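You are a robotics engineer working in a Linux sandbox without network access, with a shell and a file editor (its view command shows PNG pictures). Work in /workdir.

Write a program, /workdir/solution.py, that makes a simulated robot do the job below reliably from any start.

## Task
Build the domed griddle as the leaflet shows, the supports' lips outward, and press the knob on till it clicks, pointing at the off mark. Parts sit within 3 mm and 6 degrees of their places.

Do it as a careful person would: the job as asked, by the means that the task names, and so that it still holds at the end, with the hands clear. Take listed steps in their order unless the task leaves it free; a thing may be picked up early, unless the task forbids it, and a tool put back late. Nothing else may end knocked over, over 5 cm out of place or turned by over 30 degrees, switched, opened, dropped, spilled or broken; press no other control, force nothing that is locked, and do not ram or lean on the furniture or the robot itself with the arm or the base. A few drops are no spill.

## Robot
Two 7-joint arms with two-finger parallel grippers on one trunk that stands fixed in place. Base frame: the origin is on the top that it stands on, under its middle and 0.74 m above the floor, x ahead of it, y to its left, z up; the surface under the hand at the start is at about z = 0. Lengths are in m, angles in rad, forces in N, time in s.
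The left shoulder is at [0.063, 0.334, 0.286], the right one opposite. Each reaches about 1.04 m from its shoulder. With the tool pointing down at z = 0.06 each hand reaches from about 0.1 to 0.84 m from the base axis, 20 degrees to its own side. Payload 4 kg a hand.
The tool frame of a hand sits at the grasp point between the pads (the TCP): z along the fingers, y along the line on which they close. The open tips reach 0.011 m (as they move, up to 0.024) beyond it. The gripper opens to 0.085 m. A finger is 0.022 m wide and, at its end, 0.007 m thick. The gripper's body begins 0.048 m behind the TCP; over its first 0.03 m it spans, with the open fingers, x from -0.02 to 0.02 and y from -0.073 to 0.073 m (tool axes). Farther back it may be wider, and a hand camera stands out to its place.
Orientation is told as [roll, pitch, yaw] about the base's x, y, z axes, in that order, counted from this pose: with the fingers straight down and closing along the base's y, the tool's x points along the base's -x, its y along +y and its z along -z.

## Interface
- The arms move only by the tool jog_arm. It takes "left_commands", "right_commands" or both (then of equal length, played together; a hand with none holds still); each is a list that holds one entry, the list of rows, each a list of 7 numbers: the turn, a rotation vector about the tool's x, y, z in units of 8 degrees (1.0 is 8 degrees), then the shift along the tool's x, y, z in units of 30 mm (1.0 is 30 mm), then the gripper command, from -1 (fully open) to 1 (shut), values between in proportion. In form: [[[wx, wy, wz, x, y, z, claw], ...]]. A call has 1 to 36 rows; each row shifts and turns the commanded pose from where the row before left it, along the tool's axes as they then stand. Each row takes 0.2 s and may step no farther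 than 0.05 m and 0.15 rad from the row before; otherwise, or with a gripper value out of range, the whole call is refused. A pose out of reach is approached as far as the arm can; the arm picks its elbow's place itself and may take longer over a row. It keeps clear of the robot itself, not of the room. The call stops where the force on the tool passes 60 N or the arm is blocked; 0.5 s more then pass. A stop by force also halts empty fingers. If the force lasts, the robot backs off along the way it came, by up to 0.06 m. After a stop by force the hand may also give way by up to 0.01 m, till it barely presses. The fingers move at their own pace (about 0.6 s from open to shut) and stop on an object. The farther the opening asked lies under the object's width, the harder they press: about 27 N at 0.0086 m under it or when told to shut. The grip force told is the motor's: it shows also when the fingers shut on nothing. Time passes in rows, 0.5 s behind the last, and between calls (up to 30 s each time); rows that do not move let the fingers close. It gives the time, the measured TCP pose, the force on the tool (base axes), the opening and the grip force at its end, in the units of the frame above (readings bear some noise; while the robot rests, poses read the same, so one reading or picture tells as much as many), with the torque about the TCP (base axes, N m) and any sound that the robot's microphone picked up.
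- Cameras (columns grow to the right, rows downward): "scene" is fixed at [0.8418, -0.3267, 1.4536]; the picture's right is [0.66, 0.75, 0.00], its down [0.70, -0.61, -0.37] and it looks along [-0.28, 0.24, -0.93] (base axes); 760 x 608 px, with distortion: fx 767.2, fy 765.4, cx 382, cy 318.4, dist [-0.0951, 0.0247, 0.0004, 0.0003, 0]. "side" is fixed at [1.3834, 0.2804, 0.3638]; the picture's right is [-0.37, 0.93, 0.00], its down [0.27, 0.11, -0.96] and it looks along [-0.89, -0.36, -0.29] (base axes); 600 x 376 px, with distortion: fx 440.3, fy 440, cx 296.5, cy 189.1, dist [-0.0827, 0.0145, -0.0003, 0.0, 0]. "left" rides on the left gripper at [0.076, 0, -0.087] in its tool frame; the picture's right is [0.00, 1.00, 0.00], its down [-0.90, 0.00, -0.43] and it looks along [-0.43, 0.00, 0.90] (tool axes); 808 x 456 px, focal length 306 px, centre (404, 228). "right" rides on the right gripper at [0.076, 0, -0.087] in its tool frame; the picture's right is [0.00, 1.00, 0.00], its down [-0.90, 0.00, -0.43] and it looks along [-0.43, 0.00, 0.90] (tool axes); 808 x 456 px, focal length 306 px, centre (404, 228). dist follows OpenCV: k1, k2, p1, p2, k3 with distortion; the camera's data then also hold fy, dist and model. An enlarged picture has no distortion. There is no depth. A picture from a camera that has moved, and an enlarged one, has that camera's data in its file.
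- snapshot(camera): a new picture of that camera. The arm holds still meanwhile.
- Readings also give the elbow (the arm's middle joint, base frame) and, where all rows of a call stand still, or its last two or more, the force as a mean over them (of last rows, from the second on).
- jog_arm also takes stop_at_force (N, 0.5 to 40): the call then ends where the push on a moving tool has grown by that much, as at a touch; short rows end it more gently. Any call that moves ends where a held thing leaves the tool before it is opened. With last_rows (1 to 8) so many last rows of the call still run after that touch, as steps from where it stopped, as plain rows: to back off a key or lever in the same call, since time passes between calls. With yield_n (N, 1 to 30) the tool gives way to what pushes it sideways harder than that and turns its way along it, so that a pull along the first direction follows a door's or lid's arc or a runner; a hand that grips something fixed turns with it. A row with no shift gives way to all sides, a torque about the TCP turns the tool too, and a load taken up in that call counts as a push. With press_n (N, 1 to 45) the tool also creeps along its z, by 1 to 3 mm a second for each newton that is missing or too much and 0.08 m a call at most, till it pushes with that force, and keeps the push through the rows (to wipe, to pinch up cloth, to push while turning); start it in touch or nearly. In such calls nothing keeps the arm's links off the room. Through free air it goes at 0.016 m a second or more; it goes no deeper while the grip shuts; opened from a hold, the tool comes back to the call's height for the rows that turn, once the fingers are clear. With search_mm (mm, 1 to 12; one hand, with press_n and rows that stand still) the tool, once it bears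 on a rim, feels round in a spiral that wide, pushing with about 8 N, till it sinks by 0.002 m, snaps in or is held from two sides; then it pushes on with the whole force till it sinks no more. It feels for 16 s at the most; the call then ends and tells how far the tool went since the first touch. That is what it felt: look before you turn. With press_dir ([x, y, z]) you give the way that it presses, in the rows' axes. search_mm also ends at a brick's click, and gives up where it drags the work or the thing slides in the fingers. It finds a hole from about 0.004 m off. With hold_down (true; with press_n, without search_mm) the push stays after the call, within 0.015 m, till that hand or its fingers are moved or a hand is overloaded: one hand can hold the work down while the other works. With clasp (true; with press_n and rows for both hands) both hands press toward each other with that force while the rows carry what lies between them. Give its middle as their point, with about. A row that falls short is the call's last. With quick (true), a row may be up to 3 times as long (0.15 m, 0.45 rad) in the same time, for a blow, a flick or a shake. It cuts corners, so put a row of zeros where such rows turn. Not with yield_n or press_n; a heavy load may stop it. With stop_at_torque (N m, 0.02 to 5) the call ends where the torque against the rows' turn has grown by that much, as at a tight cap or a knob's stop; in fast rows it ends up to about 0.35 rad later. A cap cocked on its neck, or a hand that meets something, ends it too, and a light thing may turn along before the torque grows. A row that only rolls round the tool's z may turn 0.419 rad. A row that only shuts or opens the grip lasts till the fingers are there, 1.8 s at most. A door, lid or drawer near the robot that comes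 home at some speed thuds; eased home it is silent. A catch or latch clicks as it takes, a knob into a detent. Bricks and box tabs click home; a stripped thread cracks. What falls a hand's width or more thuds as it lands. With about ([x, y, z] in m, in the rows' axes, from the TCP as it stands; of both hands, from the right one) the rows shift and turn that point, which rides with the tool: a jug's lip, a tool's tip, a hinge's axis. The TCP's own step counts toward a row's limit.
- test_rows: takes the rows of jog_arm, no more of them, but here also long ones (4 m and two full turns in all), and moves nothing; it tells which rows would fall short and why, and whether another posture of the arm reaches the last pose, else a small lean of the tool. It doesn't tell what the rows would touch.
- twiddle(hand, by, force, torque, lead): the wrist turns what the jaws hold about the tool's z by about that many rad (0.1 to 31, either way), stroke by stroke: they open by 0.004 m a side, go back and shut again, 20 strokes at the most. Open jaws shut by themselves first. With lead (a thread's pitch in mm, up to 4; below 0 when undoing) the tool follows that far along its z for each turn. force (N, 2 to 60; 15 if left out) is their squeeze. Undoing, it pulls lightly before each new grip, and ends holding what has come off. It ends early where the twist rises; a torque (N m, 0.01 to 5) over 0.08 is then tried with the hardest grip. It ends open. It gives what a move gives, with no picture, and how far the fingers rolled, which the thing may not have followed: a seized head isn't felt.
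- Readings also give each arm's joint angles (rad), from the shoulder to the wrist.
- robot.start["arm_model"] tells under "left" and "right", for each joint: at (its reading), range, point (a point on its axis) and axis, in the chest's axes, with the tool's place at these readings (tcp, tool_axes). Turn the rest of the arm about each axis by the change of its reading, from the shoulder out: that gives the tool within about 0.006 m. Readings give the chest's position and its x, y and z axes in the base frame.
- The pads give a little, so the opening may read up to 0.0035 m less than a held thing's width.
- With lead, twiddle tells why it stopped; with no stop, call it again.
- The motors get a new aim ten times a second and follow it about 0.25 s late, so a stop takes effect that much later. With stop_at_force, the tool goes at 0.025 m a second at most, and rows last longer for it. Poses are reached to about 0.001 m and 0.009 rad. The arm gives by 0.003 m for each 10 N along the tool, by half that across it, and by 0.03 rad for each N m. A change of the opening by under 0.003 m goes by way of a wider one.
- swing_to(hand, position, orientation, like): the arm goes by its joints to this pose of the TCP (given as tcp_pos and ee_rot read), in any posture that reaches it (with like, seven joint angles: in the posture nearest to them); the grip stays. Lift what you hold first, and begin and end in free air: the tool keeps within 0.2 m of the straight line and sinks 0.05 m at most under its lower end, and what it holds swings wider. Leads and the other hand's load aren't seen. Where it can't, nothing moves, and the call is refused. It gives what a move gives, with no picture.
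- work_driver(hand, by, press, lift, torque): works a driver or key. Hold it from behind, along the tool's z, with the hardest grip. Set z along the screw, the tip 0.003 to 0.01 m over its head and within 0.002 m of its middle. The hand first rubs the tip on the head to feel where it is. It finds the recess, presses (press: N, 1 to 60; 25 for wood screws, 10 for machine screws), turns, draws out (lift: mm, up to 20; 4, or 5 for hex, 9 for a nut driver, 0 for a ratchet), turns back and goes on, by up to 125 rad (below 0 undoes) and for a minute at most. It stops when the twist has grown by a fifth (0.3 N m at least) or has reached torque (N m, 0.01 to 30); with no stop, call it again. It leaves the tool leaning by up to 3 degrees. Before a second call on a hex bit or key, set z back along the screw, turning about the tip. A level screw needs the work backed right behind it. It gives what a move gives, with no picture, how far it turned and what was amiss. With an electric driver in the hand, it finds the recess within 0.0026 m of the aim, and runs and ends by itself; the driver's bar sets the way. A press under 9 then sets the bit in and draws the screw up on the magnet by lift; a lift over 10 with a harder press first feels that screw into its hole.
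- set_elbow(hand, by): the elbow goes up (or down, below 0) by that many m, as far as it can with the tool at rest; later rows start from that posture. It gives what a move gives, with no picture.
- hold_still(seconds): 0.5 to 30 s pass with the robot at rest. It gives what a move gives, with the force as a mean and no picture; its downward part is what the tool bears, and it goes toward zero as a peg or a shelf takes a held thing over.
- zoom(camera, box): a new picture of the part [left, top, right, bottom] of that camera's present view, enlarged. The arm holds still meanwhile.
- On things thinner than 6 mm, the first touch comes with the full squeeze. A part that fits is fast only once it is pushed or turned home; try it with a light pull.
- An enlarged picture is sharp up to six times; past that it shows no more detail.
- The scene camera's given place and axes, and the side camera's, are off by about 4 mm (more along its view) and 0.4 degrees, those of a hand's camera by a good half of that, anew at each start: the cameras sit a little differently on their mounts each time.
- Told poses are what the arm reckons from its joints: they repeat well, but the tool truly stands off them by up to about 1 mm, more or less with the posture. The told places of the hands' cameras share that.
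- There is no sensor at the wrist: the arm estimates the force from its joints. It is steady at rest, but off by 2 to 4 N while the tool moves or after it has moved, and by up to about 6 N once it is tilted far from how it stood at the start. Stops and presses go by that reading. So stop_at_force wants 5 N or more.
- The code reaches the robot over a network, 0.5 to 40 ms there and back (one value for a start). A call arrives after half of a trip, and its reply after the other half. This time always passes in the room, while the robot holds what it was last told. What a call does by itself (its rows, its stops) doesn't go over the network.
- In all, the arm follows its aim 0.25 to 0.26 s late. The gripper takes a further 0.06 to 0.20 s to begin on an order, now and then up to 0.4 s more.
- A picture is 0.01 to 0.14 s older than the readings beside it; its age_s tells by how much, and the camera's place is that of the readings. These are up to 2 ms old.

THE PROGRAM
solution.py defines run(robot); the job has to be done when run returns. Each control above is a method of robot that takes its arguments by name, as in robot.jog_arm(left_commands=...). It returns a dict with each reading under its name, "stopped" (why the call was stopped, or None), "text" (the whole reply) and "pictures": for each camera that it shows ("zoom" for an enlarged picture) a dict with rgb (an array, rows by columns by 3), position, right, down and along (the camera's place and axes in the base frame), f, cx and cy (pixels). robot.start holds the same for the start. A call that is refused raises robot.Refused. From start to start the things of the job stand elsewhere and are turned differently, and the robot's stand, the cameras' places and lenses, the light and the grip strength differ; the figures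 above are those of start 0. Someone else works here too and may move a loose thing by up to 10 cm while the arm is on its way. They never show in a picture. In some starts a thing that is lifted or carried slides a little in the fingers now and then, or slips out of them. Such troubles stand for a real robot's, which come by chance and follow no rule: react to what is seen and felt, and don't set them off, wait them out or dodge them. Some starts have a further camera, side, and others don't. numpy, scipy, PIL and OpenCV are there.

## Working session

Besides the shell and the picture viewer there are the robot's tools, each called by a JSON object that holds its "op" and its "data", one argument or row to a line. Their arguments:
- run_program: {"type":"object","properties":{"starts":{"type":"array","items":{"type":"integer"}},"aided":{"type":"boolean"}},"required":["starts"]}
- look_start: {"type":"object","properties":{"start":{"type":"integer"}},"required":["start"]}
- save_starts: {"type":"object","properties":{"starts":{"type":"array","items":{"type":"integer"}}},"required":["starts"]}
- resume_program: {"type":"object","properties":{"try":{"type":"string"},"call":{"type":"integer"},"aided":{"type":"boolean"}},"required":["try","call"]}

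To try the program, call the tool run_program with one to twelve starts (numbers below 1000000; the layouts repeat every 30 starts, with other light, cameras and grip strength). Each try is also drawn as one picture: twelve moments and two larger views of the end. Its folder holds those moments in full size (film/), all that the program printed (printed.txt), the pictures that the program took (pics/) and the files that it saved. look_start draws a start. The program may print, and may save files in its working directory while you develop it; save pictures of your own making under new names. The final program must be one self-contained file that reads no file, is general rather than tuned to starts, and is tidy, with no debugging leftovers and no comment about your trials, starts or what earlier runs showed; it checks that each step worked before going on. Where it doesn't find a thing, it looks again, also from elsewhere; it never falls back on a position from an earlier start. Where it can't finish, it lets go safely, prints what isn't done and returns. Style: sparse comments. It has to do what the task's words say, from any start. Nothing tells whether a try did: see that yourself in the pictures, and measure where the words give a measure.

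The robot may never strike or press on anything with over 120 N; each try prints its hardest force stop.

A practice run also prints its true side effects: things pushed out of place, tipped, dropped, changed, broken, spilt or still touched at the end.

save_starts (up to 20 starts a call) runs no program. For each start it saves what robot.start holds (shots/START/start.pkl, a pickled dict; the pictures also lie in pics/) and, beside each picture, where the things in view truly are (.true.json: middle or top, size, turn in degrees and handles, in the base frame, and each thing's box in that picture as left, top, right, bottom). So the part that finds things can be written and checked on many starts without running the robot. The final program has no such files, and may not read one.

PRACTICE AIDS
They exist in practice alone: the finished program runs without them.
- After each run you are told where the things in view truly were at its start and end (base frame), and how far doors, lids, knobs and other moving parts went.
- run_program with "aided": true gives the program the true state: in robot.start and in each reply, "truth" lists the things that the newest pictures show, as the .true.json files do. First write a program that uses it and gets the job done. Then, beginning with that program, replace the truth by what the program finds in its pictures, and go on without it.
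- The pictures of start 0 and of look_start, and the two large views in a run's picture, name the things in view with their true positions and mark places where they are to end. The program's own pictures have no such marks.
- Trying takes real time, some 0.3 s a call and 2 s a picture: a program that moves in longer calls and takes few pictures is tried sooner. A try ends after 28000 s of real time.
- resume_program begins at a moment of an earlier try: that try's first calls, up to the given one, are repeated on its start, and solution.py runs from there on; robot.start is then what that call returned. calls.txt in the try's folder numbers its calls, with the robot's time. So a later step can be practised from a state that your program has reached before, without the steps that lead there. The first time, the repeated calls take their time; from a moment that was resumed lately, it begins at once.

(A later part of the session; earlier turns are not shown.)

```bash
cd /workdir && ls && wc -l src/*.py && cat build.sh && cat src/a_head.py src/b_shapes.py src/c_models.py
```

```text
alltruth.txt
build.sh
dev.py
devhook.py
e1.py
exp.py
fake.py
fix.npy
geo.pkl
geo.py
geo2.py
geo3.py
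harness.py
lib0.py
mont.py
pics
replay.py
runs
shots
solution.py
src
start0
t.py
t1.py
t2.py
v
  115 src/a_head.py
   61 src/b_shapes.py
  105 src/c_models.py
  157 src/d_view.py
  213 src/e_find.py
  104 src/f_arm.py
  179 src/g_room.py
  106 src/h_grips.py
   89 src/i_dome.py
  141 src/j_rig.py
   57 src/k_worker.py
  195 src/l_finder.py
  320 src/m_job.py
 1842 total
#!/bin/sh
cd /workdir; cat src/*.py > solution.py
[ "$1" = dev ] && cat devhook.py >> solution.py
python3 -m py_compile solution.py && rm -rf __pycache__
"""Builds the domed griddle: burner body, flame ring, cap, three supports, knob, dome."""
import copy
import itertools
from types import SimpleNamespace

import cv2
import numpy as np
from scipy.spatial import ConvexHull
from scipy.spatial.transform import Rotation

PI = np.pi
X, Y, Z = np.eye(3)
HANDS = ("left", "right")
TOOL_DOWN = np.diag([-1.0, 1.0, -1.0])
CAMERA_AT = np.array([0.076, 0.0, -0.087])
CAMERA_AXES = np.array([[0, 1, 0], [-0.9026, 0, -0.4305], [-0.4305, 0, 0.9026]]).T


class Trouble(Exception):
    """A step went wrong; the caller may try it again."""


class Slip(Trouble):
    """A thing left the fingers."""

    def __init__(self, message, place):
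        super().__init__(message)
        self.place = place


class Plan(SimpleNamespace):
    """What a planner chose."""


# ---------------------------------------------------------------- frames


def turn(vector):
    return Rotation.from_rotvec(np.array(vector, float)).as_matrix()


def turn_vector(matrix):
    return Rotation.from_matrix(matrix).as_rotvec()


def frame(at=(0, 0, 0), axes=None, yaw=0.0):
    T = np.eye(4)
    T[:3, :3] = turn(Z * yaw) if axes is None else axes
    T[:3, 3] = at
    return T


def inv(T):
    return frame(-T[:3, :3].T @ T[:3, 3], T[:3, :3].T)


def apply(T, points):
    return np.asarray(points) @ T[:3, :3].T + T[:3, 3]


def apply_each(poses, points):
    return points @ poses[:, :3, :3].transpose(0, 2, 1) + poses[:, None, :3, 3]


def shifted(T, by):
    T = T.copy()
    T[..., :3, 3] += by
    return T


def raised(T, by):
    return shifted(T, Z * by)


def yaw_of(T):
    return float(np.arctan2(T[1, 0], T[0, 0]))


def wrap(angle, period=2 * PI):
    return (angle + period / 2) % period - period / 2


def unit(v):
    return v / np.maximum(np.linalg.norm(v, axis=-1, keepdims=True), 1e-12)


def apart(A, B):
    """Distance and angle between two poses."""
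    return np.linalg.norm(A[:3, 3] - B[:3, 3]), np.linalg.norm(turn_vector(A[:3, :3].T @ B[:3, :3]))


def between(A, B, share):
    R = A[:3, :3] @ turn(share * turn_vector(A[:3, :3].T @ B[:3, :3]))
    return frame(A[:3, 3] + share * (B[:3, 3] - A[:3, 3]), R)


def line(A, B, stride=0.04, twist=0.13):
    """Poses from A (left out) to B, one for each row."""
    distance, angle = apart(A, B)
    count = int(max(distance / stride, angle / twist)) + 1
    return [between(A, B, (k + 1) / count) for k in range(count)]


def circle(radius, z, count=32):
    a = np.arange(count) * 2 * PI / count
    return np.c_[radius * np.cos(a), radius * np.sin(a), np.full(count, float(z))]


def corners(xs, ys, zs):
    return np.array(list(itertools.product(xs, ys, zs)), float)


BALL = unit(np.delete(corners((-1, 0, 1), (-1, 0, 1), (-1, 0, 1)), 13, 0))


# ---------------------------------------------------------------- shapes


class Shape:
    """Convex solids, with marks (painted or sunk outlines on level faces), sampled along their edges."""

    def __init__(self, solids, marks=(), spacing=0.001):
        self.solids = [np.asarray(s, float) for s in solids]
        self.planes, lines = [], []
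        for solid in self.solids:
            hull = ConvexHull(solid)
            self.planes.append(np.unique(hull.equations.round(5), axis=0))
            normal = hull.equations[:, :3]
            for i, (face, beside) in enumerate(zip(hull.simplices, hull.neighbors)):
                for k, j in enumerate(beside):
                    if j > i and normal[i] @ normal[j] < 0.9999:
                        lines.append((*solid[np.delete(face, k)], normal[i], normal[j]))
        for outline, facing in marks:
            lines += [(a, b, facing, -facing) for a, b in zip(outline, np.roll(outline, -1, 0))]
        rows = []
        for a, b, one, other in lines:
            count = max(1, round(np.linalg.norm(b - a) / spacing))
            rows += [(a + (b - a) * (k + 0.5) / count, unit(b - a), one, other) for k in range(count)]
        self.points, self.tangents, self.one, self.other = np.array(rows).transpose(1, 0, 2)
        bend = (self.one * self.other).sum(1)
        self.mark, self.sharp = bend < -0.999, bend < 0.9
        self.vertices = np.vstack(self.solids)
        self.middle = (self.vertices.min(0) + self.vertices.max(0)) / 2
        self.half = self.vertices.max(0) - self.middle
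        self.bounds = [np.vstack([p, np.c_[BALL, -(s @ BALL.T).max(0)]]) for p, s in zip(self.planes, self.solids)]
        self.radius = np.linalg.norm(self.vertices - self.middle, axis=1).max()

    def distance(self, points):
        return np.min([(points @ p[:, :3].T + p[:, 3]).max(-1) for p in self.bounds], 0)

    def hides(self, eye, points, slack=0.0002):
        hidden = np.zeros(len(points), bool)
        for p in self.planes:
            start = p[:, :3] @ eye + p[:, 3] + slack
            rate = (points - eye) @ p[:, :3].T
            t = -start / np.where(np.abs(rate) < 1e-12, 1e-12, rate)
            hidden |= np.where(rate < 0, t, 0).max(1).clip(0) < np.where(rate >= 0, t, 1).min(1).clip(max=1)
        return hidden

    def edges(self, eye):
        """Indices of the edge samples that show from eye."""
        to_eye = unit(eye - self.points)
        a, b = (to_eye * self.one).sum(1) > 0, (to_eye * self.other).sum(1) > 0
        shown = np.flatnonzero(np.where(self.mark, a, (a != b) | (a & self.sharp)))
        return shown[~self.hides(eye, self.points[shown])]


def disc(radius, low, high, bevel=0.0, count=36):
    rings = [(radius - bevel, low), (radius, low + bevel), (radius, high - bevel), (radius - bevel, high)]
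    return np.vstack([circle(r, z, count) for r, z in (rings if bevel else rings[1:3])])


def rectangle(xs, ys, z):
    return corners(xs, ys, [z])[[0, 1, 3, 2]]


# ---------------------------------------------------------------- the things, in metres

PLATE = 0.04
PLATE_HALF = np.array([0.115, 0.1375])
BURNER = np.array([0.0, 0.0225, 0.0])
STEM = np.array([0.0, -0.106, 0.0])
SOCKETS = [frame(BURNER, yaw=a) @ frame(0.0975 * X) for a in np.radians([90, 210, 330])]
TABLE_HALF = np.array([0.6, 0.425])
HANDLE = np.array([0.13, 0.0, 0.022])


def base_shape():
    solids = [corners([-0.115, 0.115], [-0.1375, 0.1375], [0.01, PLATE]),
              disc(0.003, PLATE, PLATE + 0.023, count=16) + BURNER + 0.035 * X,
              disc(0.003, PLATE, PLATE + 0.015, 0.0009, 16) + STEM]
    paint = PLATE + 0.0003
    marks = [circle(0.0157, PLATE) + BURNER, rectangle([-0.1002, 0.1002], [-0.135, -0.077], paint),
             np.array([[0, -0.0888, paint], [0.0042, -0.0786, paint], [-0.0042, -0.0786, paint]])]
    for T in SOCKETS:
        solids.append(apply(T, corners([-0.0139, 0.0139], [-0.012, 0.012], [PLATE, PLATE + 0.0116])))
        marks.append(apply(T, rectangle([-0.0075, 0.0075], [-0.0055, 0.0055], PLATE + 0.0116)))
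    return Shape(solids, [(m, Z) for m in marks], 0.0015)


def dome_shape():
    ball = (0.1**2 + 0.045**2) / 0.09
    rings = [circle(r, 0.055 - ball + np.sqrt(ball**2 - r**2), 48) for r in np.linspace(0.1, 0.01, 6)]
    solids = [np.vstack([circle(0.1, 0, 48)] + rings)]
    for side in (1, -1):
        solids.append(disc(0.009, -0.034, 0.034, 0.002, 20)[:, [0, 2, 1]] + HANDLE * [side, 1, 1])
        solids += [corners([side * 0.085, side * 0.13], [y - 0.004, y + 0.004], [0.0215, 0.0235]) for y in (0.022, -0.022)]
    return Shape(solids, spacing=0.003)


FORK = [corners([0.025, 0.0397], [s * 0.0042, s * 0.0076], [0.016, 0.024]) for s in (1, -1)]
POINTER = rectangle([-0.0016, 0.0016], [0.001, 0.0145], 0.021)
LIP = np.vstack([corners([0.0042, 0.0109], [-0.0066, 0.0066], [0.0407]),
                 corners([0.0087, 0.0109], [-0.0066, 0.0066], [0.0517])])
RACK_HOLES = [frame((x, 0, 0.005)) for x in (-0.06, 0, 0.06)]
BOARD = np.array([[-0.21, -0.0965, 0.003], [0.21, -0.0965, 0.003], [0.21, 0.056, 0.265], [-0.21, 0.056, 0.265]])

SHAPES = {
    "base": base_shape(),
    "body": Shape([disc(0.015, 0, 0.017, 0.0008), disc(0.0259, 0.016, 0.022, 0.0008),
                   disc(0.0259, 0.022, 0.032, 0.0008)] + FORK,
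                  [(circle(0.0192, 0.032, 36), Z), (circle(0.011, 0, 36), -Z)], 0.0015),
    "ring": Shape([disc(0.0177, 0, 0.01, 0.0008), disc(0.0277, 0.009, 0.022, 0.0005)],
                  [(circle(0.0153, 0.022, 36), Z), (circle(0.0153, 0, 36), -Z)], 0.0015),
    "cap": Shape([disc(0.014, 0, 0.01, 0.001), disc(0.0278, 0.008, 0.017, 0.0018)], spacing=0.0015),
    "knob": Shape([disc(0.0165, 0, 0.0143, 0.0005), disc(0.0165, 0.0143, 0.0206, 0.002)],
                  [(POINTER, Z), (circle(0.0038, 0, 16), -Z)], 0.0015),
    "support": Shape([corners([-0.0068, 0.0068], [-0.0046, 0.0046], [0, 0.011]),
                      corners([-0.0109, 0.0109], [-0.0066, 0.0066], [0.011, 0.0407]), LIP]),
    "dome": dome_shape(),
    "rack": Shape([corners([-0.08, 0.08], [-0.016, 0.016], [0, 0.016])],
                  [(apply(T, rectangle([-0.0075, 0.0075], [-0.0055, 0.0055], 0.011)), Z) for T in RACK_HOLES], 0.003),
    "leaflet": Shape([np.vstack([BOARD, BOARD * [1, 1, 0], corners([-0.21, 0.21], [0.097], [0, 0.01])])], spacing=0.01),
    "trunk": Shape([disc(0.052, 0, 0.08, count=12), corners([-0.125, 0.082], [-0.032, 0.032], [0.065, 0.13]),
                    np.vstack([circle(0.024, 0.1, 8) + 0.01 * X, circle(0.024, 0.9, 8) - 0.232 * X]),
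                    corners([-0.3, -0.09], [-0.06, 0.06], [0.75, 0.95])], spacing=1),
    "column": Shape([disc(0.056, 0, 0.33, count=12)], spacing=1),
}

# Where each part ends, on the base; the supports have a socket each.
SEATS = {
    "body": [frame(BURNER + 0.024 * Z)],
    "ring": [frame(BURNER + 0.048 * Z)],
    "cap": [frame(BURNER + 0.0635 * Z)],
    "support": [raised(T, 0.041) for T in SOCKETS],
    "knob": [frame(STEM + 0.041 * Z)],
    "dome": [frame(BURNER + 0.0817 * Z)],
}
ROUND = ("ring", "cap")


def tip_of(gap):
    """How far the finger tips reach past the TCP; they swing out as the gripper shuts."""
    return 0.0572 * np.sqrt(1 - (gap / 0.1143 - 0.094) ** 2) - 0.0324


def hand_balls(gap):
    """Centres (tool frame) and radii of balls that cover the hand."""
    tip, half = tip_of(gap), gap / 2
    across, along = (-0.0095, -0.005, 0, 0.005, 0.0095), tip - np.array([0.0015, 0.007, 0.014, 0.023, 0.033])
    finger = [(*p, 0.0015) for p in corners(across, [half + 0.0015], along)]
    finger += [(*p, 0.0015) for p in corners(across[::2], [half + 0.006], along[:1])]
    finger += [(*p, 0.004) for p in corners([-0.0065, 0, 0.0065], [half + 0.0095], along[1:] - 0.003)]
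    finger += [(0, half + 0.014, tip - 0.053, 0.016), (0, 0.03 + 0.6 * half, -0.06, 0.019),
               (0, 0.042 + 0.3 * half, -0.08, 0.019), (0, 0.017, -0.068, 0.021), (0.058, 0.02, -0.155, 0.03)]
    rest = [(0, 0, -0.1, 0.042), (0, 0, -0.135, 0.043), (-0.042, 0, -0.1, 0.026), (0.081, 0, -0.098, 0.025),
            (0.055, 0, -0.11, 0.015)]
    balls = np.vstack([finger, np.array(finger) * [1, -1, 1, 1], rest])
    return balls[:, :3], balls[:, 3]


def hand_outline(gap):
    """The parts of the hand that its own camera sees."""
    tip, half = tip_of(gap), gap / 2
    finger = [corners([-0.0125, 0.0125], [half - 0.0005, half + 0.016], [tip + 0.0015, tip - 0.04]),
              np.vstack([corners([-0.016, 0.016], [half - 0.003, half + 0.033], [tip - 0.04]),
                         corners([-0.021, 0.021], [0.002, 0.075], [-0.075])])]
    palm = corners([-0.021, 0.021], [-0.035, 0.035], [-0.046, -0.08])
    return finger + [f * [1, -1, 1] for f in finger] + [palm]
```

```bash
cd /workdir && cat src/f_arm.py src/g_room.py
```

```text
# ---------------------------------------------------------------- arms


def spin(axis, angles):
    """Rotations about y (axis 1) or z (axis 2) for an array of angles."""
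    R = np.zeros((*np.shape(angles), 3, 3))
    a, b = (2, 0) if axis == 1 else (0, 1)
    R[..., axis, axis] = 1
    R[..., a, a] = R[..., b, b] = np.cos(angles)
    R[..., b, a] = np.sin(angles)
    R[..., a, b] = -R[..., b, a]
    return R


class Arm:
    """Kinematics of one arm; joint angles come as rows of seven."""

    AXES = (2, 1, 2, 1, 2, 1, 2)
    FLANGE = np.diag([-1.0, -1.0, 1.0])

    def __init__(self, model, chest):
        T, points, signs = frame(chest), [], []
        for point, axis, at in zip(np.array(model["point"]), np.array(model["axis"]), model["at"]):
            points.append(apply(T, point))
            signs.append(np.sign((T[:3, :3] @ axis).sum()))
            R = turn(-at * unit(axis))
            T = T @ frame(point - R @ point, R)
        points = np.array(points + [apply(T, model["tcp"])])
        self.sign, self.foot, self.steps = np.array(signs), points[0], np.diff(points, axis=0)
        self.low, self.high = np.array(model["range"]).T
        self.shoulder = np.r_[points[0, :2], points[1, 2]]
        self.upper, self.fore, self.hand = np.diff(points[[1, 3, 5, 7], 2])

    def chain(self, q):
        """The joints' places and axes, and the tool's pose."""
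        angles = np.atleast_2d(q) * self.sign
        R, p, places, axes = np.eye(3), np.tile(self.foot, (len(angles), 1)), [], []
        for i, axis in enumerate(self.AXES):
            R = R @ spin(axis, angles[:, i])
            places.append(p)
            axes.append(R[:, :, axis] * self.sign[i])
            p = p + R @ self.steps[i]
        T = np.tile(np.eye(4), (len(angles), 1, 1))
        T[:, :3, :3], T[:, :3, 3] = R @ self.FLANGE, p
        return np.stack(places, 1), np.stack(axes, 1), T

    def tool(self, q):
        return self.chain(q)[2][0]

    def slack(self, q):
        return np.minimum(q - self.low, self.high - q).min(-1)

    def solve(self, q, T, rounds=5):
        """The postures nearest to q that bring the tool to the poses T, and whether they do."""
        for left in range(rounds, -1, -1):
            places, axes, now = self.chain(q)
            twist = Rotation.from_matrix(T[:, :3, :3] @ now[:, :3, :3].transpose(0, 2, 1)).as_rotvec()
            miss = np.c_[T[:, :3, 3] - now[:, :3, 3], 0.3 * twist]
            if left:
                J = np.concatenate([np.cross(axes, now[:, None, :3, 3] - places), 0.3 * axes], 2)
                gain = np.linalg.solve(J.transpose(0, 2, 1) @ J + 1e-4 * np.eye(6), miss[..., None])
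                q = q + (J @ gain)[..., 0].clip(-0.4, 0.4)
        return q, (np.linalg.norm(miss, axis=1) < 0.0005) & (self.slack(q) > 0.05)

    def postures(self, T, swivels=(0, 0.35, -0.35, 0.75, -0.75, 1.15, -1.15)):
        """Elbow-up postures for the poses T; returns them with the index of the pose that each reaches."""
        index, swivel, flip = np.array(list(itertools.product(range(len(T)), swivels, (0, 1)))).T
        index = index.astype(int)
        reach = T[index, :3, 3] - self.hand * T[index, :3, 2] - self.shoulder
        span, ahead = np.linalg.norm(reach, axis=1), unit(reach)
        bend = np.arccos(((span**2 - self.upper**2 - self.fore**2) / (2 * self.upper * self.fore)).clip(-1, 1))
        lift = np.arctan2(self.fore * np.sin(bend), self.upper + self.fore * np.cos(bend))[:, None]
        up = unit(Z - ahead[:, 2:] * ahead)
        out = np.cos(swivel)[:, None] * up + np.sin(swivel)[:, None] * np.cross(ahead, up)
        upper = np.cos(lift) * ahead + np.sin(lift) * out
        back = (upper[:, :2] * ahead[:, :2]).sum(1) < 0
        a1 = np.arctan2(upper[:, 1], upper[:, 0]) + PI * back
        a2 = np.arccos(upper[:, 2]) * np.where(back, -1, 1)
        R = spin(2, a1) @ spin(1, a2)
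        fore = ((reach - self.upper * upper)[:, None] @ R)[:, 0]
        a3 = np.arctan2(fore[:, 1], fore[:, 0])
        M = (R @ spin(2, a3) @ spin(1, bend)).transpose(0, 2, 1) @ T[index, :3, :3] @ self.FLANGE
        a5 = np.arctan2(M[:, 1, 2], M[:, 0, 2]) + PI * flip
        a6 = np.arccos(M[:, 2, 2].clip(-1, 1)) * (1 - 2 * flip)
        a7 = np.arctan2(M[:, 2, 1], -M[:, 2, 0]) + PI * flip
        q = wrap(np.c_[a1, a2, a3, bend, a5, a6, a7]) * self.sign
        keep = (self.slack(q) > 0) & (np.abs(q[:, 4]) < 2.0)
        if not keep.any():
            return q[keep], index[keep]
        q, reached = self.solve(q[keep], T[index[keep]], 4)
        return q[reached], index[keep][reached]

    def strain(self, q):
        """How awkward a posture is: twisted links, joints near their ends, a stretched elbow."""
        cramped = (0.35 - np.minimum(q - self.low, self.high - q)).clip(0).sum(-1)
        return 0.25 * q[..., 2] ** 2 + 0.15 * q[..., 4] ** 2 + 3 * cramped + 2 * (0.6 - q[..., 3]).clip(0)

    def balls(self, places):
        """Centres and radii of balls that cover the links from the shoulder to the wrist."""
        runs = ((1, 3, 7, 0.058), (3, 5, 6, 0.055), (5, 6, 3, 0.048))
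        centres = [places[:, a] + (places[:, b] - places[:, a]) * k / n for a, b, n, _ in runs for k in range(n)]
        return np.stack(centres, 1), np.array([r for _, _, n, r in runs for _ in range(n)])


# ---------------------------------------------------------------- the room, and ways through it

FLOOR = 0.07
LEVERS = np.array([0.8, 0.8, 0.5, 0.6, 0.3, 0.3, 0.1])
BERTHS = {"base": 0.0012, "leaflet": 0.007, "trunk": 0.005, "column": 0.006, "rack": 0.0025}


class Thing:
    def __init__(self, kind, pose):
        self.kind, self.pose, self.shape = kind, pose, SHAPES[kind]
        self.seat, self.seen, self.setbacks = None, False, 0

    @property
    def middle(self):
        return apply(self.pose, self.shape.middle)

    @property
    def berth(self):
        return BERTHS.get(self.kind, 0.003 if self.seat is None else 0.0015)

    def distance(self, points):
        return self.shape.distance(apply(inv(self.pose), points))


def spacing(one, other):
    """The least distance between two sets of balls, for each row of them."""
    (a, ra), (b, rb) = [(centres[..., radii > 0.003, :], radii[radii > 0.003]) for centres, radii in (one, other)]
    squares = (a**2).sum(-1)[..., None] + (b**2).sum(-1)[..., None, :] - 2 * a @ np.swapaxes(b, -1, -2)
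    return (np.sqrt(squares.clip(0)) - ra[:, None] - rb).min((-1, -2))


def other(hand):
    return HANDS[hand == "left"]


class Room:
    """What is known of the surroundings. Leeway is distance over berth: under 1 is too close."""

    def __init__(self, rig):
        self.rig, self.arms, self.table, self.walls = rig, rig.arms, None, []
        self.columns = {hand: Thing("column", frame(arm.shoulder * [1, 1, 0])) for hand, arm in self.arms.items()}
        self.things = [Thing("trunk", frame()), *self.columns.values()]
        self.random = np.random.default_rng(0)

    def all(self, kind):
        return [thing for thing in self.things if thing.kind == kind]

    def loose(self, *kinds):
        return [thing for thing in self.things if thing.kind in kinds and thing.seat is None]

    def free_seats(self, kind):
        return [seat for seat in SEATS[kind] if not any(thing.seat is seat for thing in self.things)]

    def one(self, kind):
        return next(iter(self.all(kind)), None)

    def set_walls(self):
        """A wall backs the table behind the leaflet; others may stand a little off its ends."""
        back = np.sign(apply(inv(self.table), self.one("leaflet").middle)[1])
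        for way, distance in ((back * Y, TABLE_HALF[1] + 0.015), (X, TABLE_HALF[0] + 0.15), (-X, TABLE_HALF[0] + 0.15)):
            way = self.table[:3, :3] @ way
            self.walls.append((way, way @ self.table[:3, 3] + distance))

    def on_table(self, points, margin=0.0):
        return (np.abs(apply(inv(self.table), points)[..., :2]) < TABLE_HALF - margin).all(-1)

    def leeway(self, centres, radii, skip=()):
        radii = np.broadcast_to(radii, centres.shape[:-1])
        ratio = ((centres[..., 2] - radii) / 0.0012).clip(max=6)
        for way, distance in self.walls:
            ratio = np.minimum(ratio, (distance - centres @ way - radii) / 0.015)
        for thing in self.things:
            if thing not in skip:
                local, shape = apply(inv(thing.pose), centres), thing.shape
                near = (np.abs(local - shape.middle) - shape.half).max(-1) < radii + 6 * thing.berth
                ratio[near] = np.minimum(ratio[near], (shape.distance(local[near]) - radii[near]) / thing.berth)
        return ratio.min(-1)

    def hand_leeway(self, tools, gap, skip=()):
        centres, radii = hand_balls(gap)
        return self.leeway(apply_each(tools, centres), radii, skip)

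    def link_leeway(self, hand, q):
        centres, radii = self.arms[hand].balls(self.arms[hand].chain(q)[0])
        return np.minimum(self.leeway(centres[:, 2:9], radii[2:9], [self.columns[hand]]),
                          self.leeway(centres[:, 9:], radii[9:] + 0.005))

    def balls(self, hand, q=None, gap=None):
        """Balls that cover the arm, its hand and what that holds."""
        arm = self.arms[hand]
        places, _, tools = arm.chain(self.rig.joints(hand) if q is None else q)
        (links, link_radii), (centres, radii) = arm.balls(places), hand_balls(gap or self.rig.gap(hand))
        load = self.rig.held[hand]
        if load:
            tips = load.thing.shape.vertices[(load.thing.shape.vertices @ BALL.T).argmax(0)]
            centres, radii = np.vstack([centres, apply(load.grip, tips)]), np.r_[radii, np.full(len(tips), 0.0035)]
        return np.concatenate([links, apply_each(tools, centres)], 1), np.r_[link_radii, radii]

    def travel_leeway(self, hand, q):
        centres, radii = self.balls(hand, q)
        return np.min([self.leeway(centres[:, 2:9], radii[2:9] + 0.01, [self.columns[hand]]),
                       self.leeway(centres[:, 9:], radii[9:] + 0.012),
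                       1 + ((centres[..., 2] - radii).min(1) - FLOOR) / 0.01,
                       spacing((centres, radii), self.balls(other(hand))) / 0.035], 0)

    def route(self, hand, goal):
        """Postures, joined by straight lines of the joints, that lead to goal; None if there is no way."""
        arm, start = self.arms[hand], self.rig.joints(hand)
        ends = self.travel_leeway(hand, np.array([start, goal])).clip(max=1) - 0.15

        def free(a, b):
            line = np.linspace(a, b, int(np.abs(b - a) @ LEVERS / 0.02) + 3)
            for q in (line[::4], line):
                need = np.minimum(*(end + 8 * np.abs(q - p) @ LEVERS for end, p in zip(ends, (start, goal))))
                if (self.travel_leeway(hand, q) < need.clip(max=0.85)).any():
                    return False
            return True

        def length(a, b):
            return np.abs(a - b).max(-1) + np.abs(a - b) @ LEVERS

        if free(start, goal):
            return [goal]
        after, before = [], []
        for wide in (0.15, 0.3, 0.5, 0.8, 1.0):
            via = start + self.random.uniform(0, 1, (300, 1)) * (goal - start) + self.random.normal(0, wide, (300, 7))
            for end in (start, goal):
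                lifted = np.array([raised(arm.tool(end), h) for h in (0.05, 0.1, 0.2, 0.3)])
                via = np.vstack([via, arm.solve(np.tile(end, (4, 1)), lifted, 8)[0]])
            via = via[(arm.slack(via) > 0.1) & (via[:, 3] > 0.3) & (np.abs(via[:, 5]) > 0.15)]
            via = via[self.travel_leeway(hand, via) > 1]
            for q in via[np.argsort(length(start, via) + length(via, goal))[:50]]:
                there, on = free(start, q), free(q, goal)
                if there and on:
                    return [q, goal]
                after += [q] * there
                before += [q] * on
            pairs = sorted(itertools.product(after, before),
                           key=lambda p: length(start, p[0]) + length(*p) + length(p[1], goal))
            for a, b in pairs[:60]:
                if free(a, b):
                    return [a, b, goal]
        return None

    def parking(self, hand, busy):
        """Postures, the best first, in which this arm keeps out of the way of the balls in busy."""
        arm = self.arms[hand]
        tools = np.array([frame(arm.shoulder * [1, 1, 0], yaw=a) @ frame((r, 0, z), turn(Z * roll) @ TOOL_DOWN)
                          for a in np.radians(range(-165, 166, 15)) for r, z in ((0.3, 0.3), (0.42, 0.33), (0.3, 0.45))
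                          for roll in (0, PI / 2, -PI / 2)])
        q, _ = arm.postures(tools, (0, 0.4, -0.4))
        centres, radii = self.balls(hand, q)
        leeway = np.minimum(self.link_leeway(hand, q), self.leeway(centres[:, 16:], radii[16:] + 0.02))
        room = np.min([spacing((centres, radii), (row, busy[1])) for row in busy[0]], 0)
        cost = (arm.strain(q) + 0.25 * np.abs(q - self.rig.joints(hand)).max(1) + 2 / leeway.clip(0.1)
                - 25 * room.clip(max=0.13))
        return q[np.argsort(cost)][leeway[np.argsort(cost)] > 1.2]

    def lookouts(self, hand, point, distance):
        """Postures from which the hand's camera sees the point, with their costs."""
        arm = self.arms[hand]
        aim = CAMERA_AT + distance * CAMERA_AXES @ unit(np.array([0, -0.1, 1]))
        tilts = np.repeat([0, 0.3, -0.3, 0.6, -0.6, 0.9], 18)
        tools = np.array([frame(point, yaw=k * PI / 9) @ frame(axes=TOOL_DOWN @ turn(Y * tilt)) @ frame(-aim)
                          for k, tilt in enumerate(tilts)])
        around = point + circle(0.025, 0.005, 4)
        tall = [thing for thing in self.things if thing.kind in ("trunk", "column", "leaflet")]
        hidden = np.array([sum(t.shape.hides(apply(inv(t.pose), eye), apply(inv(t.pose), around)).sum() for t in tall)
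                           for eye in apply_each(tools, CAMERA_AT[None])[:, 0]])
        q, index = arm.postures(tools)
        centres, radii = self.balls(hand, q)
        leeway = np.minimum(self.link_leeway(hand, q), self.leeway(centres[:, 16:], radii[16:] + 0.012))
        keep = (leeway > 1) & ((centres[..., 2] - radii).min(1) > FLOOR)
        cost = (arm.strain(q) + 2 / leeway.clip(0.1) + 2 * tilts[index] ** 2 + hidden[index]
                + 0.15 * np.abs(q - self.rig.joints(hand)).max(1))
        order = np.argsort(cost[keep])
        return q[keep][order], cost[keep][order]
```

```bash
cd /workdir && cat src/h_grips.py src/i_dome.py src/j_rig.py src/k_worker.py
```

```text
# ---------------------------------------------------------------- gripping the small parts

SPARE = 0.013
# Widths across the part's y and x, height of the grip's middle, how far the tips go past it, their lowest place.
GRIPS = {
    "body": (0.0518, 0.0518, 0.024, 0.005, 0.018),
    "ring": (0.0554, 0.0554, 0.0155, 0.006, 0.003),
    "cap": (0.0556, 0.0556, 0.0125, 0.0035, 0.004),
    "knob": (0.033, 0.033, 0.011, 0.006, 0.004),
    "support": (0.0132, 0.0218, 0.03, 0.007, 0.0145),
}


def grips(thing, goal):
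    """Poses of the tool on the part that suit both its place and the goal; each with a width and a cost."""
    across_y, across_x, height, bite, lowest = GRIPS[thing.kind]
    found = []
    for yaw, tilt in itertools.product(range(0, 360, 90 if thing.kind == "support" else 15), range(-180, 180, 10)):
        axes = turn(Z * np.radians(yaw)) @ turn(Y * np.radians(tilt)) @ TOOL_DOWN
        leans = np.arccos([np.clip(-T[2, :3] @ axes[:, 2], -1, 1) for T in (thing.pose, goal)])
        if leans.max() > 1.25 or max(abs(T[2, :3] @ axes[:, 1]) for T in (thing.pose, goal)) > 0.6:
            continue
        width, tip = across_x if yaw % 180 else across_y, height * Z + bite * axes[:, 2]
        for T in (thing.pose, goal):
            up = T[2, :3]
            ground = lowest if up[2] > 0.9 else (thing.shape.vertices @ up).min() + 0.002
            ground = max(ground, 0.002 - T[2, 3])
            tip = tip + up * max(0, ground - tip @ up + 0.011 * abs(up @ axes[:, 0]) + width / 2 * abs(up @ axes[:, 1]))
        side, _, depth = (tip - height * Z) @ axes
        tool = frame(tip - tip_of(width) * axes[:, 2], axes)
        centres, radii = hand_balls(width + 0.006)
        if depth > -0.001 and abs(side) < 0.009 and (thing.shape.distance(apply(tool, centres)) - radii).min() > 0.002:
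            found.append(Plan(tool=tool, width=width, key=tilt if thing.kind in ROUND else (yaw, tilt),
                              cost=(leans**2).sum() + 100 * (bite - depth)))
    return found


def backed_off(tools, height):
    """The tool poses lifted straight, and from there up and back till the TCP is that high."""
    near = raised(tools, 0.03)
    way = Z - tools[..., :3, 2]
    return near, shifted(near, way / way[..., 2:] * (height - near[..., 2:3, 3]).clip(0.02))


def approaches(room, hand, tools, gap, height, skip):
    """For each tool pose: the cost of going there from above, and the posture to start from."""
    arm, cost, start = room.arms[hand], np.full(len(tools), np.inf), np.zeros((len(tools), 7))
    near, far = backed_off(tools, height)
    leeway = np.min([room.hand_leeway(T, gap, skip) for T in (tools, (tools + near) / 2, near, (near + far) / 2, far)], 0)
    fits = np.flatnonzero(leeway > 1)
    q, index = arm.postures(tools[fits]) if len(fits) else ([], [])
    if len(q):
        index = fits[index]
        above, reached = arm.solve(q, far[index], 6)
        links = np.minimum(room.link_leeway(hand, q), room.link_leeway(hand, above))
        total = (np.maximum(arm.strain(q), arm.strain(above)) + 2 / links.clip(0.1) + 2 / leeway[index]
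                 + 0.1 * np.abs(above - room.rig.joints(hand)).max(1))
        for k in np.argsort(-total):
            if reached[k] and links[k] > 1 and above[k, 3] > 0.3:
                cost[index[k]], start[index[k]] = total[k], above[k]
    return cost, start


def beneath(room, thing):
    """The part itself and those that it is to lie on."""
    return [thing] + [t for t in room.things if thing.kind in ROUND and t.seat is not None]


def plan_move(room, thing, goals, hands=HANDS):
    """The best hand and grip for taking a part from where it is to one of the goals (all leaning alike), or None."""
    best, options, skip = None, grips(thing, goals[0]), beneath(room, thing)
    for hand, width in itertools.product(hands, {grip.width for grip in options}):
        group = [grip for grip in options if grip.width == width]
        tools = np.array([grip.tool for grip in group])
        taking, starts = approaches(room, hand, thing.pose @ tools, width + SPARE, 0.115, skip)
        for goal in goals if np.isfinite(taking).any() else ():
            giving, _ = approaches(room, hand, goal @ tools, width + 0.008, 0.15, skip)
            for grip, cost, start in zip(group, taking, starts):
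                cost += grip.cost + min(c for g, c in zip(group, giving) if g.key == grip.key)
                if cost < (best.cost if best else np.inf):
                    best = Plan(thing=thing, hand=hand, tool=grip.tool, width=width, cost=cost, start=start, goal=goal)
    return best


def open_spots(room, thing):
    """Points on the table with room round them, the handiest first."""
    steps = np.linspace(-0.5, 0.5, 21)
    points = corners(steps, steps, [0]) + thing.middle * [1, 1, 0]
    clear = np.min([t.distance(points + 0.012 * Z) for t in room.things if t is not thing], 0)
    reach = np.linalg.norm(points[:, None] - [arm.shoulder for arm in room.arms.values()], axis=2).min(1)
    cost = 0.4 * np.linalg.norm(points - thing.middle, axis=1) + np.abs(reach - 0.55) - 5 * clear.clip(max=0.14)
    spots = []
    for k in np.argsort(cost):
        if clear[k] > 0.07 and room.on_table(points[k], 0.08) and all(np.linalg.norm(points[k] - p) > 0.1 for p in spots):
            spots.append(points[k])
    return spots


def plan_aside(room, thing, hands=HANDS):
    """A move to an open spot of the table: upright if that can be done, else on its side."""
    for roll, spot in itertools.product(ROLLS[thing.kind][:2], open_spots(room, thing)[:3]):
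        goals = list(rests(thing.kind, spot, [roll], 45))
        plan = plan_move(room, thing, goals, hands)
        if plan:
            return plan
    return None
# ---------------------------------------------------------------- gripping the dome

CARRY = 0.115


def handle_grips(side):
    """Poses of the tool on one handle, pinching its ends or its middle, each with the opening to come with."""
    found = []
    for yaw, tilt in itertools.product(range(0, 360, 90), range(-60, 61, 15)):
        axes = turn(Z * np.radians(yaw)) @ turn(Y * np.radians(tilt)) @ TOOL_DOWN
        width, opening = (0.018, 0.032) if yaw % 180 else (0.068, 0.085)
        tool = frame(HANDLE * [side, 1, 1] + (0.011 - tip_of(width)) * axes[:, 2], axes)
        centres, radii = hand_balls(opening)
        if (SHAPES["dome"].distance(apply(tool, centres)) - radii).min() > 0.003:
            found.append(Plan(tool=tool, width=width, opening=opening, cost=np.radians(tilt) ** 2))
    return found


def follow(room, hand, dome, side, path):
    """The ways, the best first, in which this hand can hold that handle along the dome's path."""
    arm, options = room.arms[hand], handle_grips(side)
    tools = np.array([grip.tool for grip in options])
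    near, far = backed_off(path[0] @ tools, path[0][2, 3] + 0.12)
    stages = np.array([far, near, *(T @ tools for T in path), *backed_off(path[-1] @ tools, path[-1][2, 3] + 0.1)])
    spare = np.array([room.hand_leeway(stages[:, k], grip.opening, [dome]).min() for k, grip in enumerate(options)])
    q, index = arm.postures(far)
    track, strain, leeway = [], 0, spare[index]
    for T in stages if len(q) else ():
        q, reached = arm.solve(q, T[index], 4)
        track.append(q)
        strain = np.maximum(strain, arm.strain(q))
        leeway = np.minimum(leeway, room.link_leeway(hand, q) * (reached & (q[:, 3] > 0.3) & (arm.slack(q) > 0.12)))
    ways = [Plan(**{**vars(options[i]), "cost": options[i].cost + strain[k] + 3 / leeway[k]}, track=np.array(track)[:, k])
            for k, i in enumerate(index) if leeway[k] > 1]
    return sorted(ways, key=lambda way: way.cost)


def plan_carry(room, dome, start, goals):
    """The best pair of grips for carrying the dome from start to one of the goals, or None."""
    best = None
    for goal, side in itertools.product(goals, (1, -1)):
        height = max(CARRY, start[2, 3] + 0.04)
        lifted, above = raised(start, height - start[2, 3]), raised(goal, height - goal[2, 3])
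        path = [start] + line(start, lifted) + line(lifted, above, 0.05, 0.2) + [goal]
        if room.leeway(apply_each(np.array(path[3:-1]), dome.shape.points[::8]), 0.005, [dome]).min(initial=9) < 1:
            continue
        lefts = follow(room, "left", dome, side, path)[:40]
        rights = follow(room, "right", dome, -side, path)[:40] if lefts else []
        for hand, way in [("left", way) for way in lefts] + [("right", way) for way in rights]:
            way.balls = room.balls(hand, way.track[::2], way.opening)
        for left, right in sorted(itertools.product(lefts, rights), key=lambda pair: pair[0].cost + pair[1].cost)[:300]:
            cost = left.cost + right.cost + 0.2 * apart(start, goal)[1]
            if best and cost > best.cost:
                break
            room_between = spacing(left.balls, right.balls).min()
            cost += 25 * max(0, 0.1 - room_between)
            if room_between > 0.04 and (not best or cost < best.cost):
                best = Plan(grips={"left": left, "right": right}, path=[lifted, above], goal=goal, cost=cost)
    return best


def plan_drag(room, dome, goals):
    """How one hand can slide the dome to where two can carry it from, or None."""
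    shoulders = np.array([room.arms[hand].shoulder for hand in HANDS])

    def stretch(T):
        handles = apply(T, [HANDLE, HANDLE * [-1, 1, 1]])
        return min(np.linalg.norm(h - shoulders, axis=1).max() for h in (handles, handles[::-1]))

    steps = np.linspace(-0.2, 0.2, 11)
    places = [shifted(dome.pose @ frame(yaw=a), by) for by in corners(steps, steps, [0]) for a in np.radians(range(-90, 91, 15))]
    places.sort(key=lambda T: max(stretch(T), 0.7) + np.dot(apart(T, dome.pose), (0.25, 0.02))
                + 0.03 * min(apart(T, goal)[1] for goal in goals))
    tried = []
    for T in places:
        path = [dome.pose] + line(dome.pose, T, 0.03, 0.15)
        if len(tried) > 15 or not room.on_table(T[:3, 3], 0.11) or any(np.dot(apart(T, U), (1, 0.15)) < 0.07 for U in tried):
            continue
        leeway = room.leeway(apply_each(raised(np.array(path), 0.012), dome.shape.points[::4]), 0.004, [dome])
        if leeway.min() < min(leeway[0], 4):
            continue
        tried.append(T)
        if plan_carry(room, dome, T, goals):
            ways = [(way.cost + 2 * (way.width < 0.03), hand, way)
                    for hand in HANDS for side in (1, -1) for way in follow(room, hand, dome, side, path)]
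            if ways:
                cost, hand, way = min(ways, key=lambda w: w[0])
                return Plan(grips={hand: way}, path=[raised(dome.pose, 0.003), raised(T, 0.003)], goal=T, cost=cost)
    return None
# ---------------------------------------------------------------- the robot


class Rig:
    """The robot's controls and cameras, spoken to in poses."""

    def __init__(self, robot):
        self.robot, self.state = robot, robot.start
        self.arms = {hand: Arm(self.state["arm_model"][hand], self.state["chest position"]) for hand in HANDS}
        self.lenses = {hand: View(self.state["pictures"][hand]) for hand in HANDS}
        self.claws, self.held = dict.fromkeys(HANDS, -1.0), dict.fromkeys(HANDS)
        self.aims = {hand: self.tool(hand) for hand in HANDS}
        self.fixes, self.tints, self.heard = {}, {}, ""

    def tool(self, hand):
        axes = Rotation.from_euler("xyz", self.state[hand + "_ee_rot"]).as_matrix() @ TOOL_DOWN
        return frame(self.state[hand + "_tcp_pos"], axes)

    def joints(self, hand):
        return np.array(self.state[hand + "_joint angles"], float)

    def gap(self, hand):
        return float(np.clip(self.state[hand + "_finger_gap"], 0, 0.085))

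    def call(self, control, **arguments):
        """Works a control; returns why it stopped, if it did."""
        try:
            self.state = getattr(self.robot, control)(**arguments)
        except self.robot.Refused as refusal:
            raise Trouble(f"{control} was refused: {refusal}") from None
        self.heard += str(self.state.get("heard", ""))
        for hand, load in self.held.items():
            if load and self.gap(hand) < 0.0025:
                self.held[hand], self.aims = None, {hand: self.tool(hand) for hand in HANDS}
                raise Slip(f"the {load.thing.kind} slipped out of the fingers", self.tool(hand)[:3, 3])
        return self.state["stopped"]

    def commands(self, paths):
        rows = {}
        for hand, poses in paths.items():
            steps = [inv(A) @ B for A, B in zip([self.aims[hand], *poses], poses)]
            rows[hand] = [np.r_[np.degrees(turn_vector(S[:3, :3])) / 8, S[:3, 3] / 0.03, self.claws[hand]] for S in steps]
        return {hand + "_commands": [np.array(rows[hand]).tolist()] for hand in rows}

    def reaches(self, paths):
        return "fall short" not in self.robot.test_rows(**self.commands(paths))["text"]

    def jog(self, paths, **options):
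        """Takes each hand through its poses, one a row; returns why it stopped, if it did."""
        for first in range(0, len(next(iter(paths.values()))), 36):
            chunks = {hand: poses[first:first + 36] for hand, poses in paths.items()}
            stopped = self.call("jog_arm", **self.commands(chunks), **options)
            for hand, poses in chunks.items():
                distance, angle = apart(poses[-1], self.tool(hand))
                astray = stopped or "press_n" in options or distance > 0.004 or angle > 0.03
                self.aims[hand] = self.tool(hand) if astray else poses[-1]
            if stopped:
                return stopped
        return None

    def move_together(self, ways, stride=0.04, rest=0, **options):
        """Takes each hand along straight lines through its poses, all in step."""
        paths = {hand: [self.aims[hand]] for hand in ways}
        for goals in zip(*ways.values()):
            count = max(len(line(path[-1], goal, stride)) for path, goal in zip(paths.values(), goals))
            for path, goal in zip(paths.values(), goals):
                path += [between(path[-1], goal, (k + 1) / count) for k in range(count)]
        return self.jog({hand: path[1:] + path[-1:] * rest for hand, path in paths.items()}, **options)

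    def move(self, hand, *poses, **options):
        return self.move_together({hand: poses}, **options)

    def press(self, hand, force, **options):
        self.jog({hand: [self.aims[hand]] * 6}, press_n=force, press_dir=(-self.tool(hand)[2, :3]).tolist(), **options)

    def settle(self, hand, T):
        """Brings the tool onto T, and corrects the aim where the arm stays off it."""
        for _ in range(3):
            if self.move(hand, T, stride=0.01, rest=2):
                raise Trouble("the hand met something")
            distance, angle = apart(self.tool(hand), T)
            if distance < 0.0006 and angle < 0.012:
                return
            self.aims[hand] = between(T, self.tool(hand), 0.7)

    def fingers(self, gaps):
        """Opens each hand to its gap; 0 shuts it."""
        self.claws.update({hand: float(np.clip(1 - gap / 0.0425, -1, 1)) for hand, gap in gaps.items()})
        if self.move_together({hand: () for hand in gaps}, rest=1):
            self.move_together({hand: () for hand in gaps}, rest=1)

    def swing(self, hand, goal):
        """Goes to a posture along the straight line of the joints, in legs short enough to stay on it."""
        arm, start = self.arms[hand], self.joints(hand)
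        way = arm.chain(np.linspace(start, goal, 12))[2][:, :3, 3]
        if np.linalg.norm(way - np.linspace(way[0], way[-1], 12), axis=1).max() > 0.14 or \
                way[:, 2].min() < min(way[0, 2], way[-1, 2]) - 0.03:
            return self.swing(hand, (start + goal) / 2) or self.swing(hand, goal)
        T = arm.tool(goal)
        stopped = self.call("swing_to", hand=hand, position=T[:3, 3].tolist(), like=goal.tolist(),
                            orientation=Rotation.from_matrix(T[:3, :3] @ TOOL_DOWN).as_euler("xyz").tolist())
        self.aims[hand] = self.tool(hand)
        return stopped

    def view(self, camera, picture, wide=True):
        """The picture as a view, with the arms blanked out and the colours sorted."""
        view = View(picture, self.fixes.get(camera), self.tool(camera) if camera in HANDS else None)
        solids = []
        for hand, arm in self.arms.items():
            centres, radii = arm.balls(arm.chain(self.joints(hand))[0])
            solids += [c + 1.15 * r * BALL for c, r in zip(centres[0], radii)]
            if hand == camera:
                solids += [apply(view.tool, s) for s in hand_outline(self.gap(hand))]
            else:
                centres, radii = hand_balls(self.gap(hand))
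                solids += [c + (r + 0.012) * BALL for c, r in zip(apply(self.tool(hand), centres), radii)]
        view.draw(view.clear, solids, 0)
        tint = table_tint(view) if wide else None
        if tint is not None:
            self.tints[camera] = tint
        if camera in self.tints:
            sort_colours(view, self.tints[camera])
        else:
            view.colours = dict.fromkeys(COLOURS, np.zeros(view.clear.shape, "f4"))
        return view

    def snapshot(self, camera):
        return self.view(camera, self.robot.snapshot(camera=camera)["pictures"][camera])

    def zoom(self, hand, points, margin):
        """An enlarged view that takes in the points with that margin (m) round them."""
        lens = self.lenses[hand]
        lens.pose = self.tool(hand) @ frame(CAMERA_AT, CAMERA_AXES) @ self.fixes.get(hand, np.eye(4))
        pixels = lens.project(np.vstack([points + margin * way for way in BALL]))
        low, high = pixels.min(0), pixels.max(0)
        size = lens.size * np.clip(((high - low) / lens.size).max(), 1 / 6, 1)
        corner = np.clip((low + high - size) / 2, 0, lens.size - size)
        box = [int(v) for v in (*corner, *(corner + size))]
        return self.view(hand, self.robot.zoom(camera=hand, box=box)["pictures"]["zoom"], wide=False)


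# ---------------------------------------------------------------- getting about


class Mover:
    """Moves the arms about the room."""

    def __init__(self, robot):
        self.rig = Rig(robot)
        self.room = Room(self.rig)

    def travel(self, hand, goal):
        """Takes the arm to a posture; False if there is no way."""
        rig, arm = self.rig, self.rig.arms[hand]
        for _ in range(4):
            route = self.room.route(hand, goal)
            if route is None:
                break
            for q in route:
                stopped = rig.swing(hand, q)
                if stopped:
                    raise Trouble(stopped)
                if q is not goal and np.abs(np.subtract(*arm.chain([q, rig.joints(hand)])[0])).max() > 0.02:
                    break
            else:
                return True
        return False

    def park(self, hand, busy):
        """Takes the arm out of the way of the balls in busy."""
        return any(self.travel(hand, q) for q in self.room.parking(hand, busy)[:24:4])

    def reach(self, hand, goal):
        """Like travel, with the other arm making way."""
        room, idle = self.room, other(hand)
        busy = room.balls(hand, np.linspace(self.rig.joints(hand), goal, 6))
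        if spacing(busy, room.balls(idle))[1:].min() < 0.075:
            self.park(idle, busy)
        return self.travel(hand, goal)

    def go(self, hand, goal):
        if not self.reach(hand, goal):
            raise Trouble(f"the {hand} arm has no free way")

    def visit(self, point, distance, hands=HANDS, unlike=()):
        """Brings a hand's camera to bear on the point, from another side than the given views; returns that hand."""
        options = []
        for hand in hands:
            q, cost = self.room.lookouts(hand, point, distance)
            axes = self.rig.arms[hand].chain(q)[2][:, :3, 0]
            cost = cost + sum(2 * (axes @ view.tool[:3, 0] - 0.1).clip(0) for view in unlike)
            options += [(c + 0.3 * (hand not in self.rig.fixes), hand, posture) for c, posture in zip(cost, q)]
        for _, hand, q in sorted(options, key=lambda option: option[0])[:40:10]:
            if self.reach(hand, q):
                return hand
        raise Trouble("a place can't be looked at")
```

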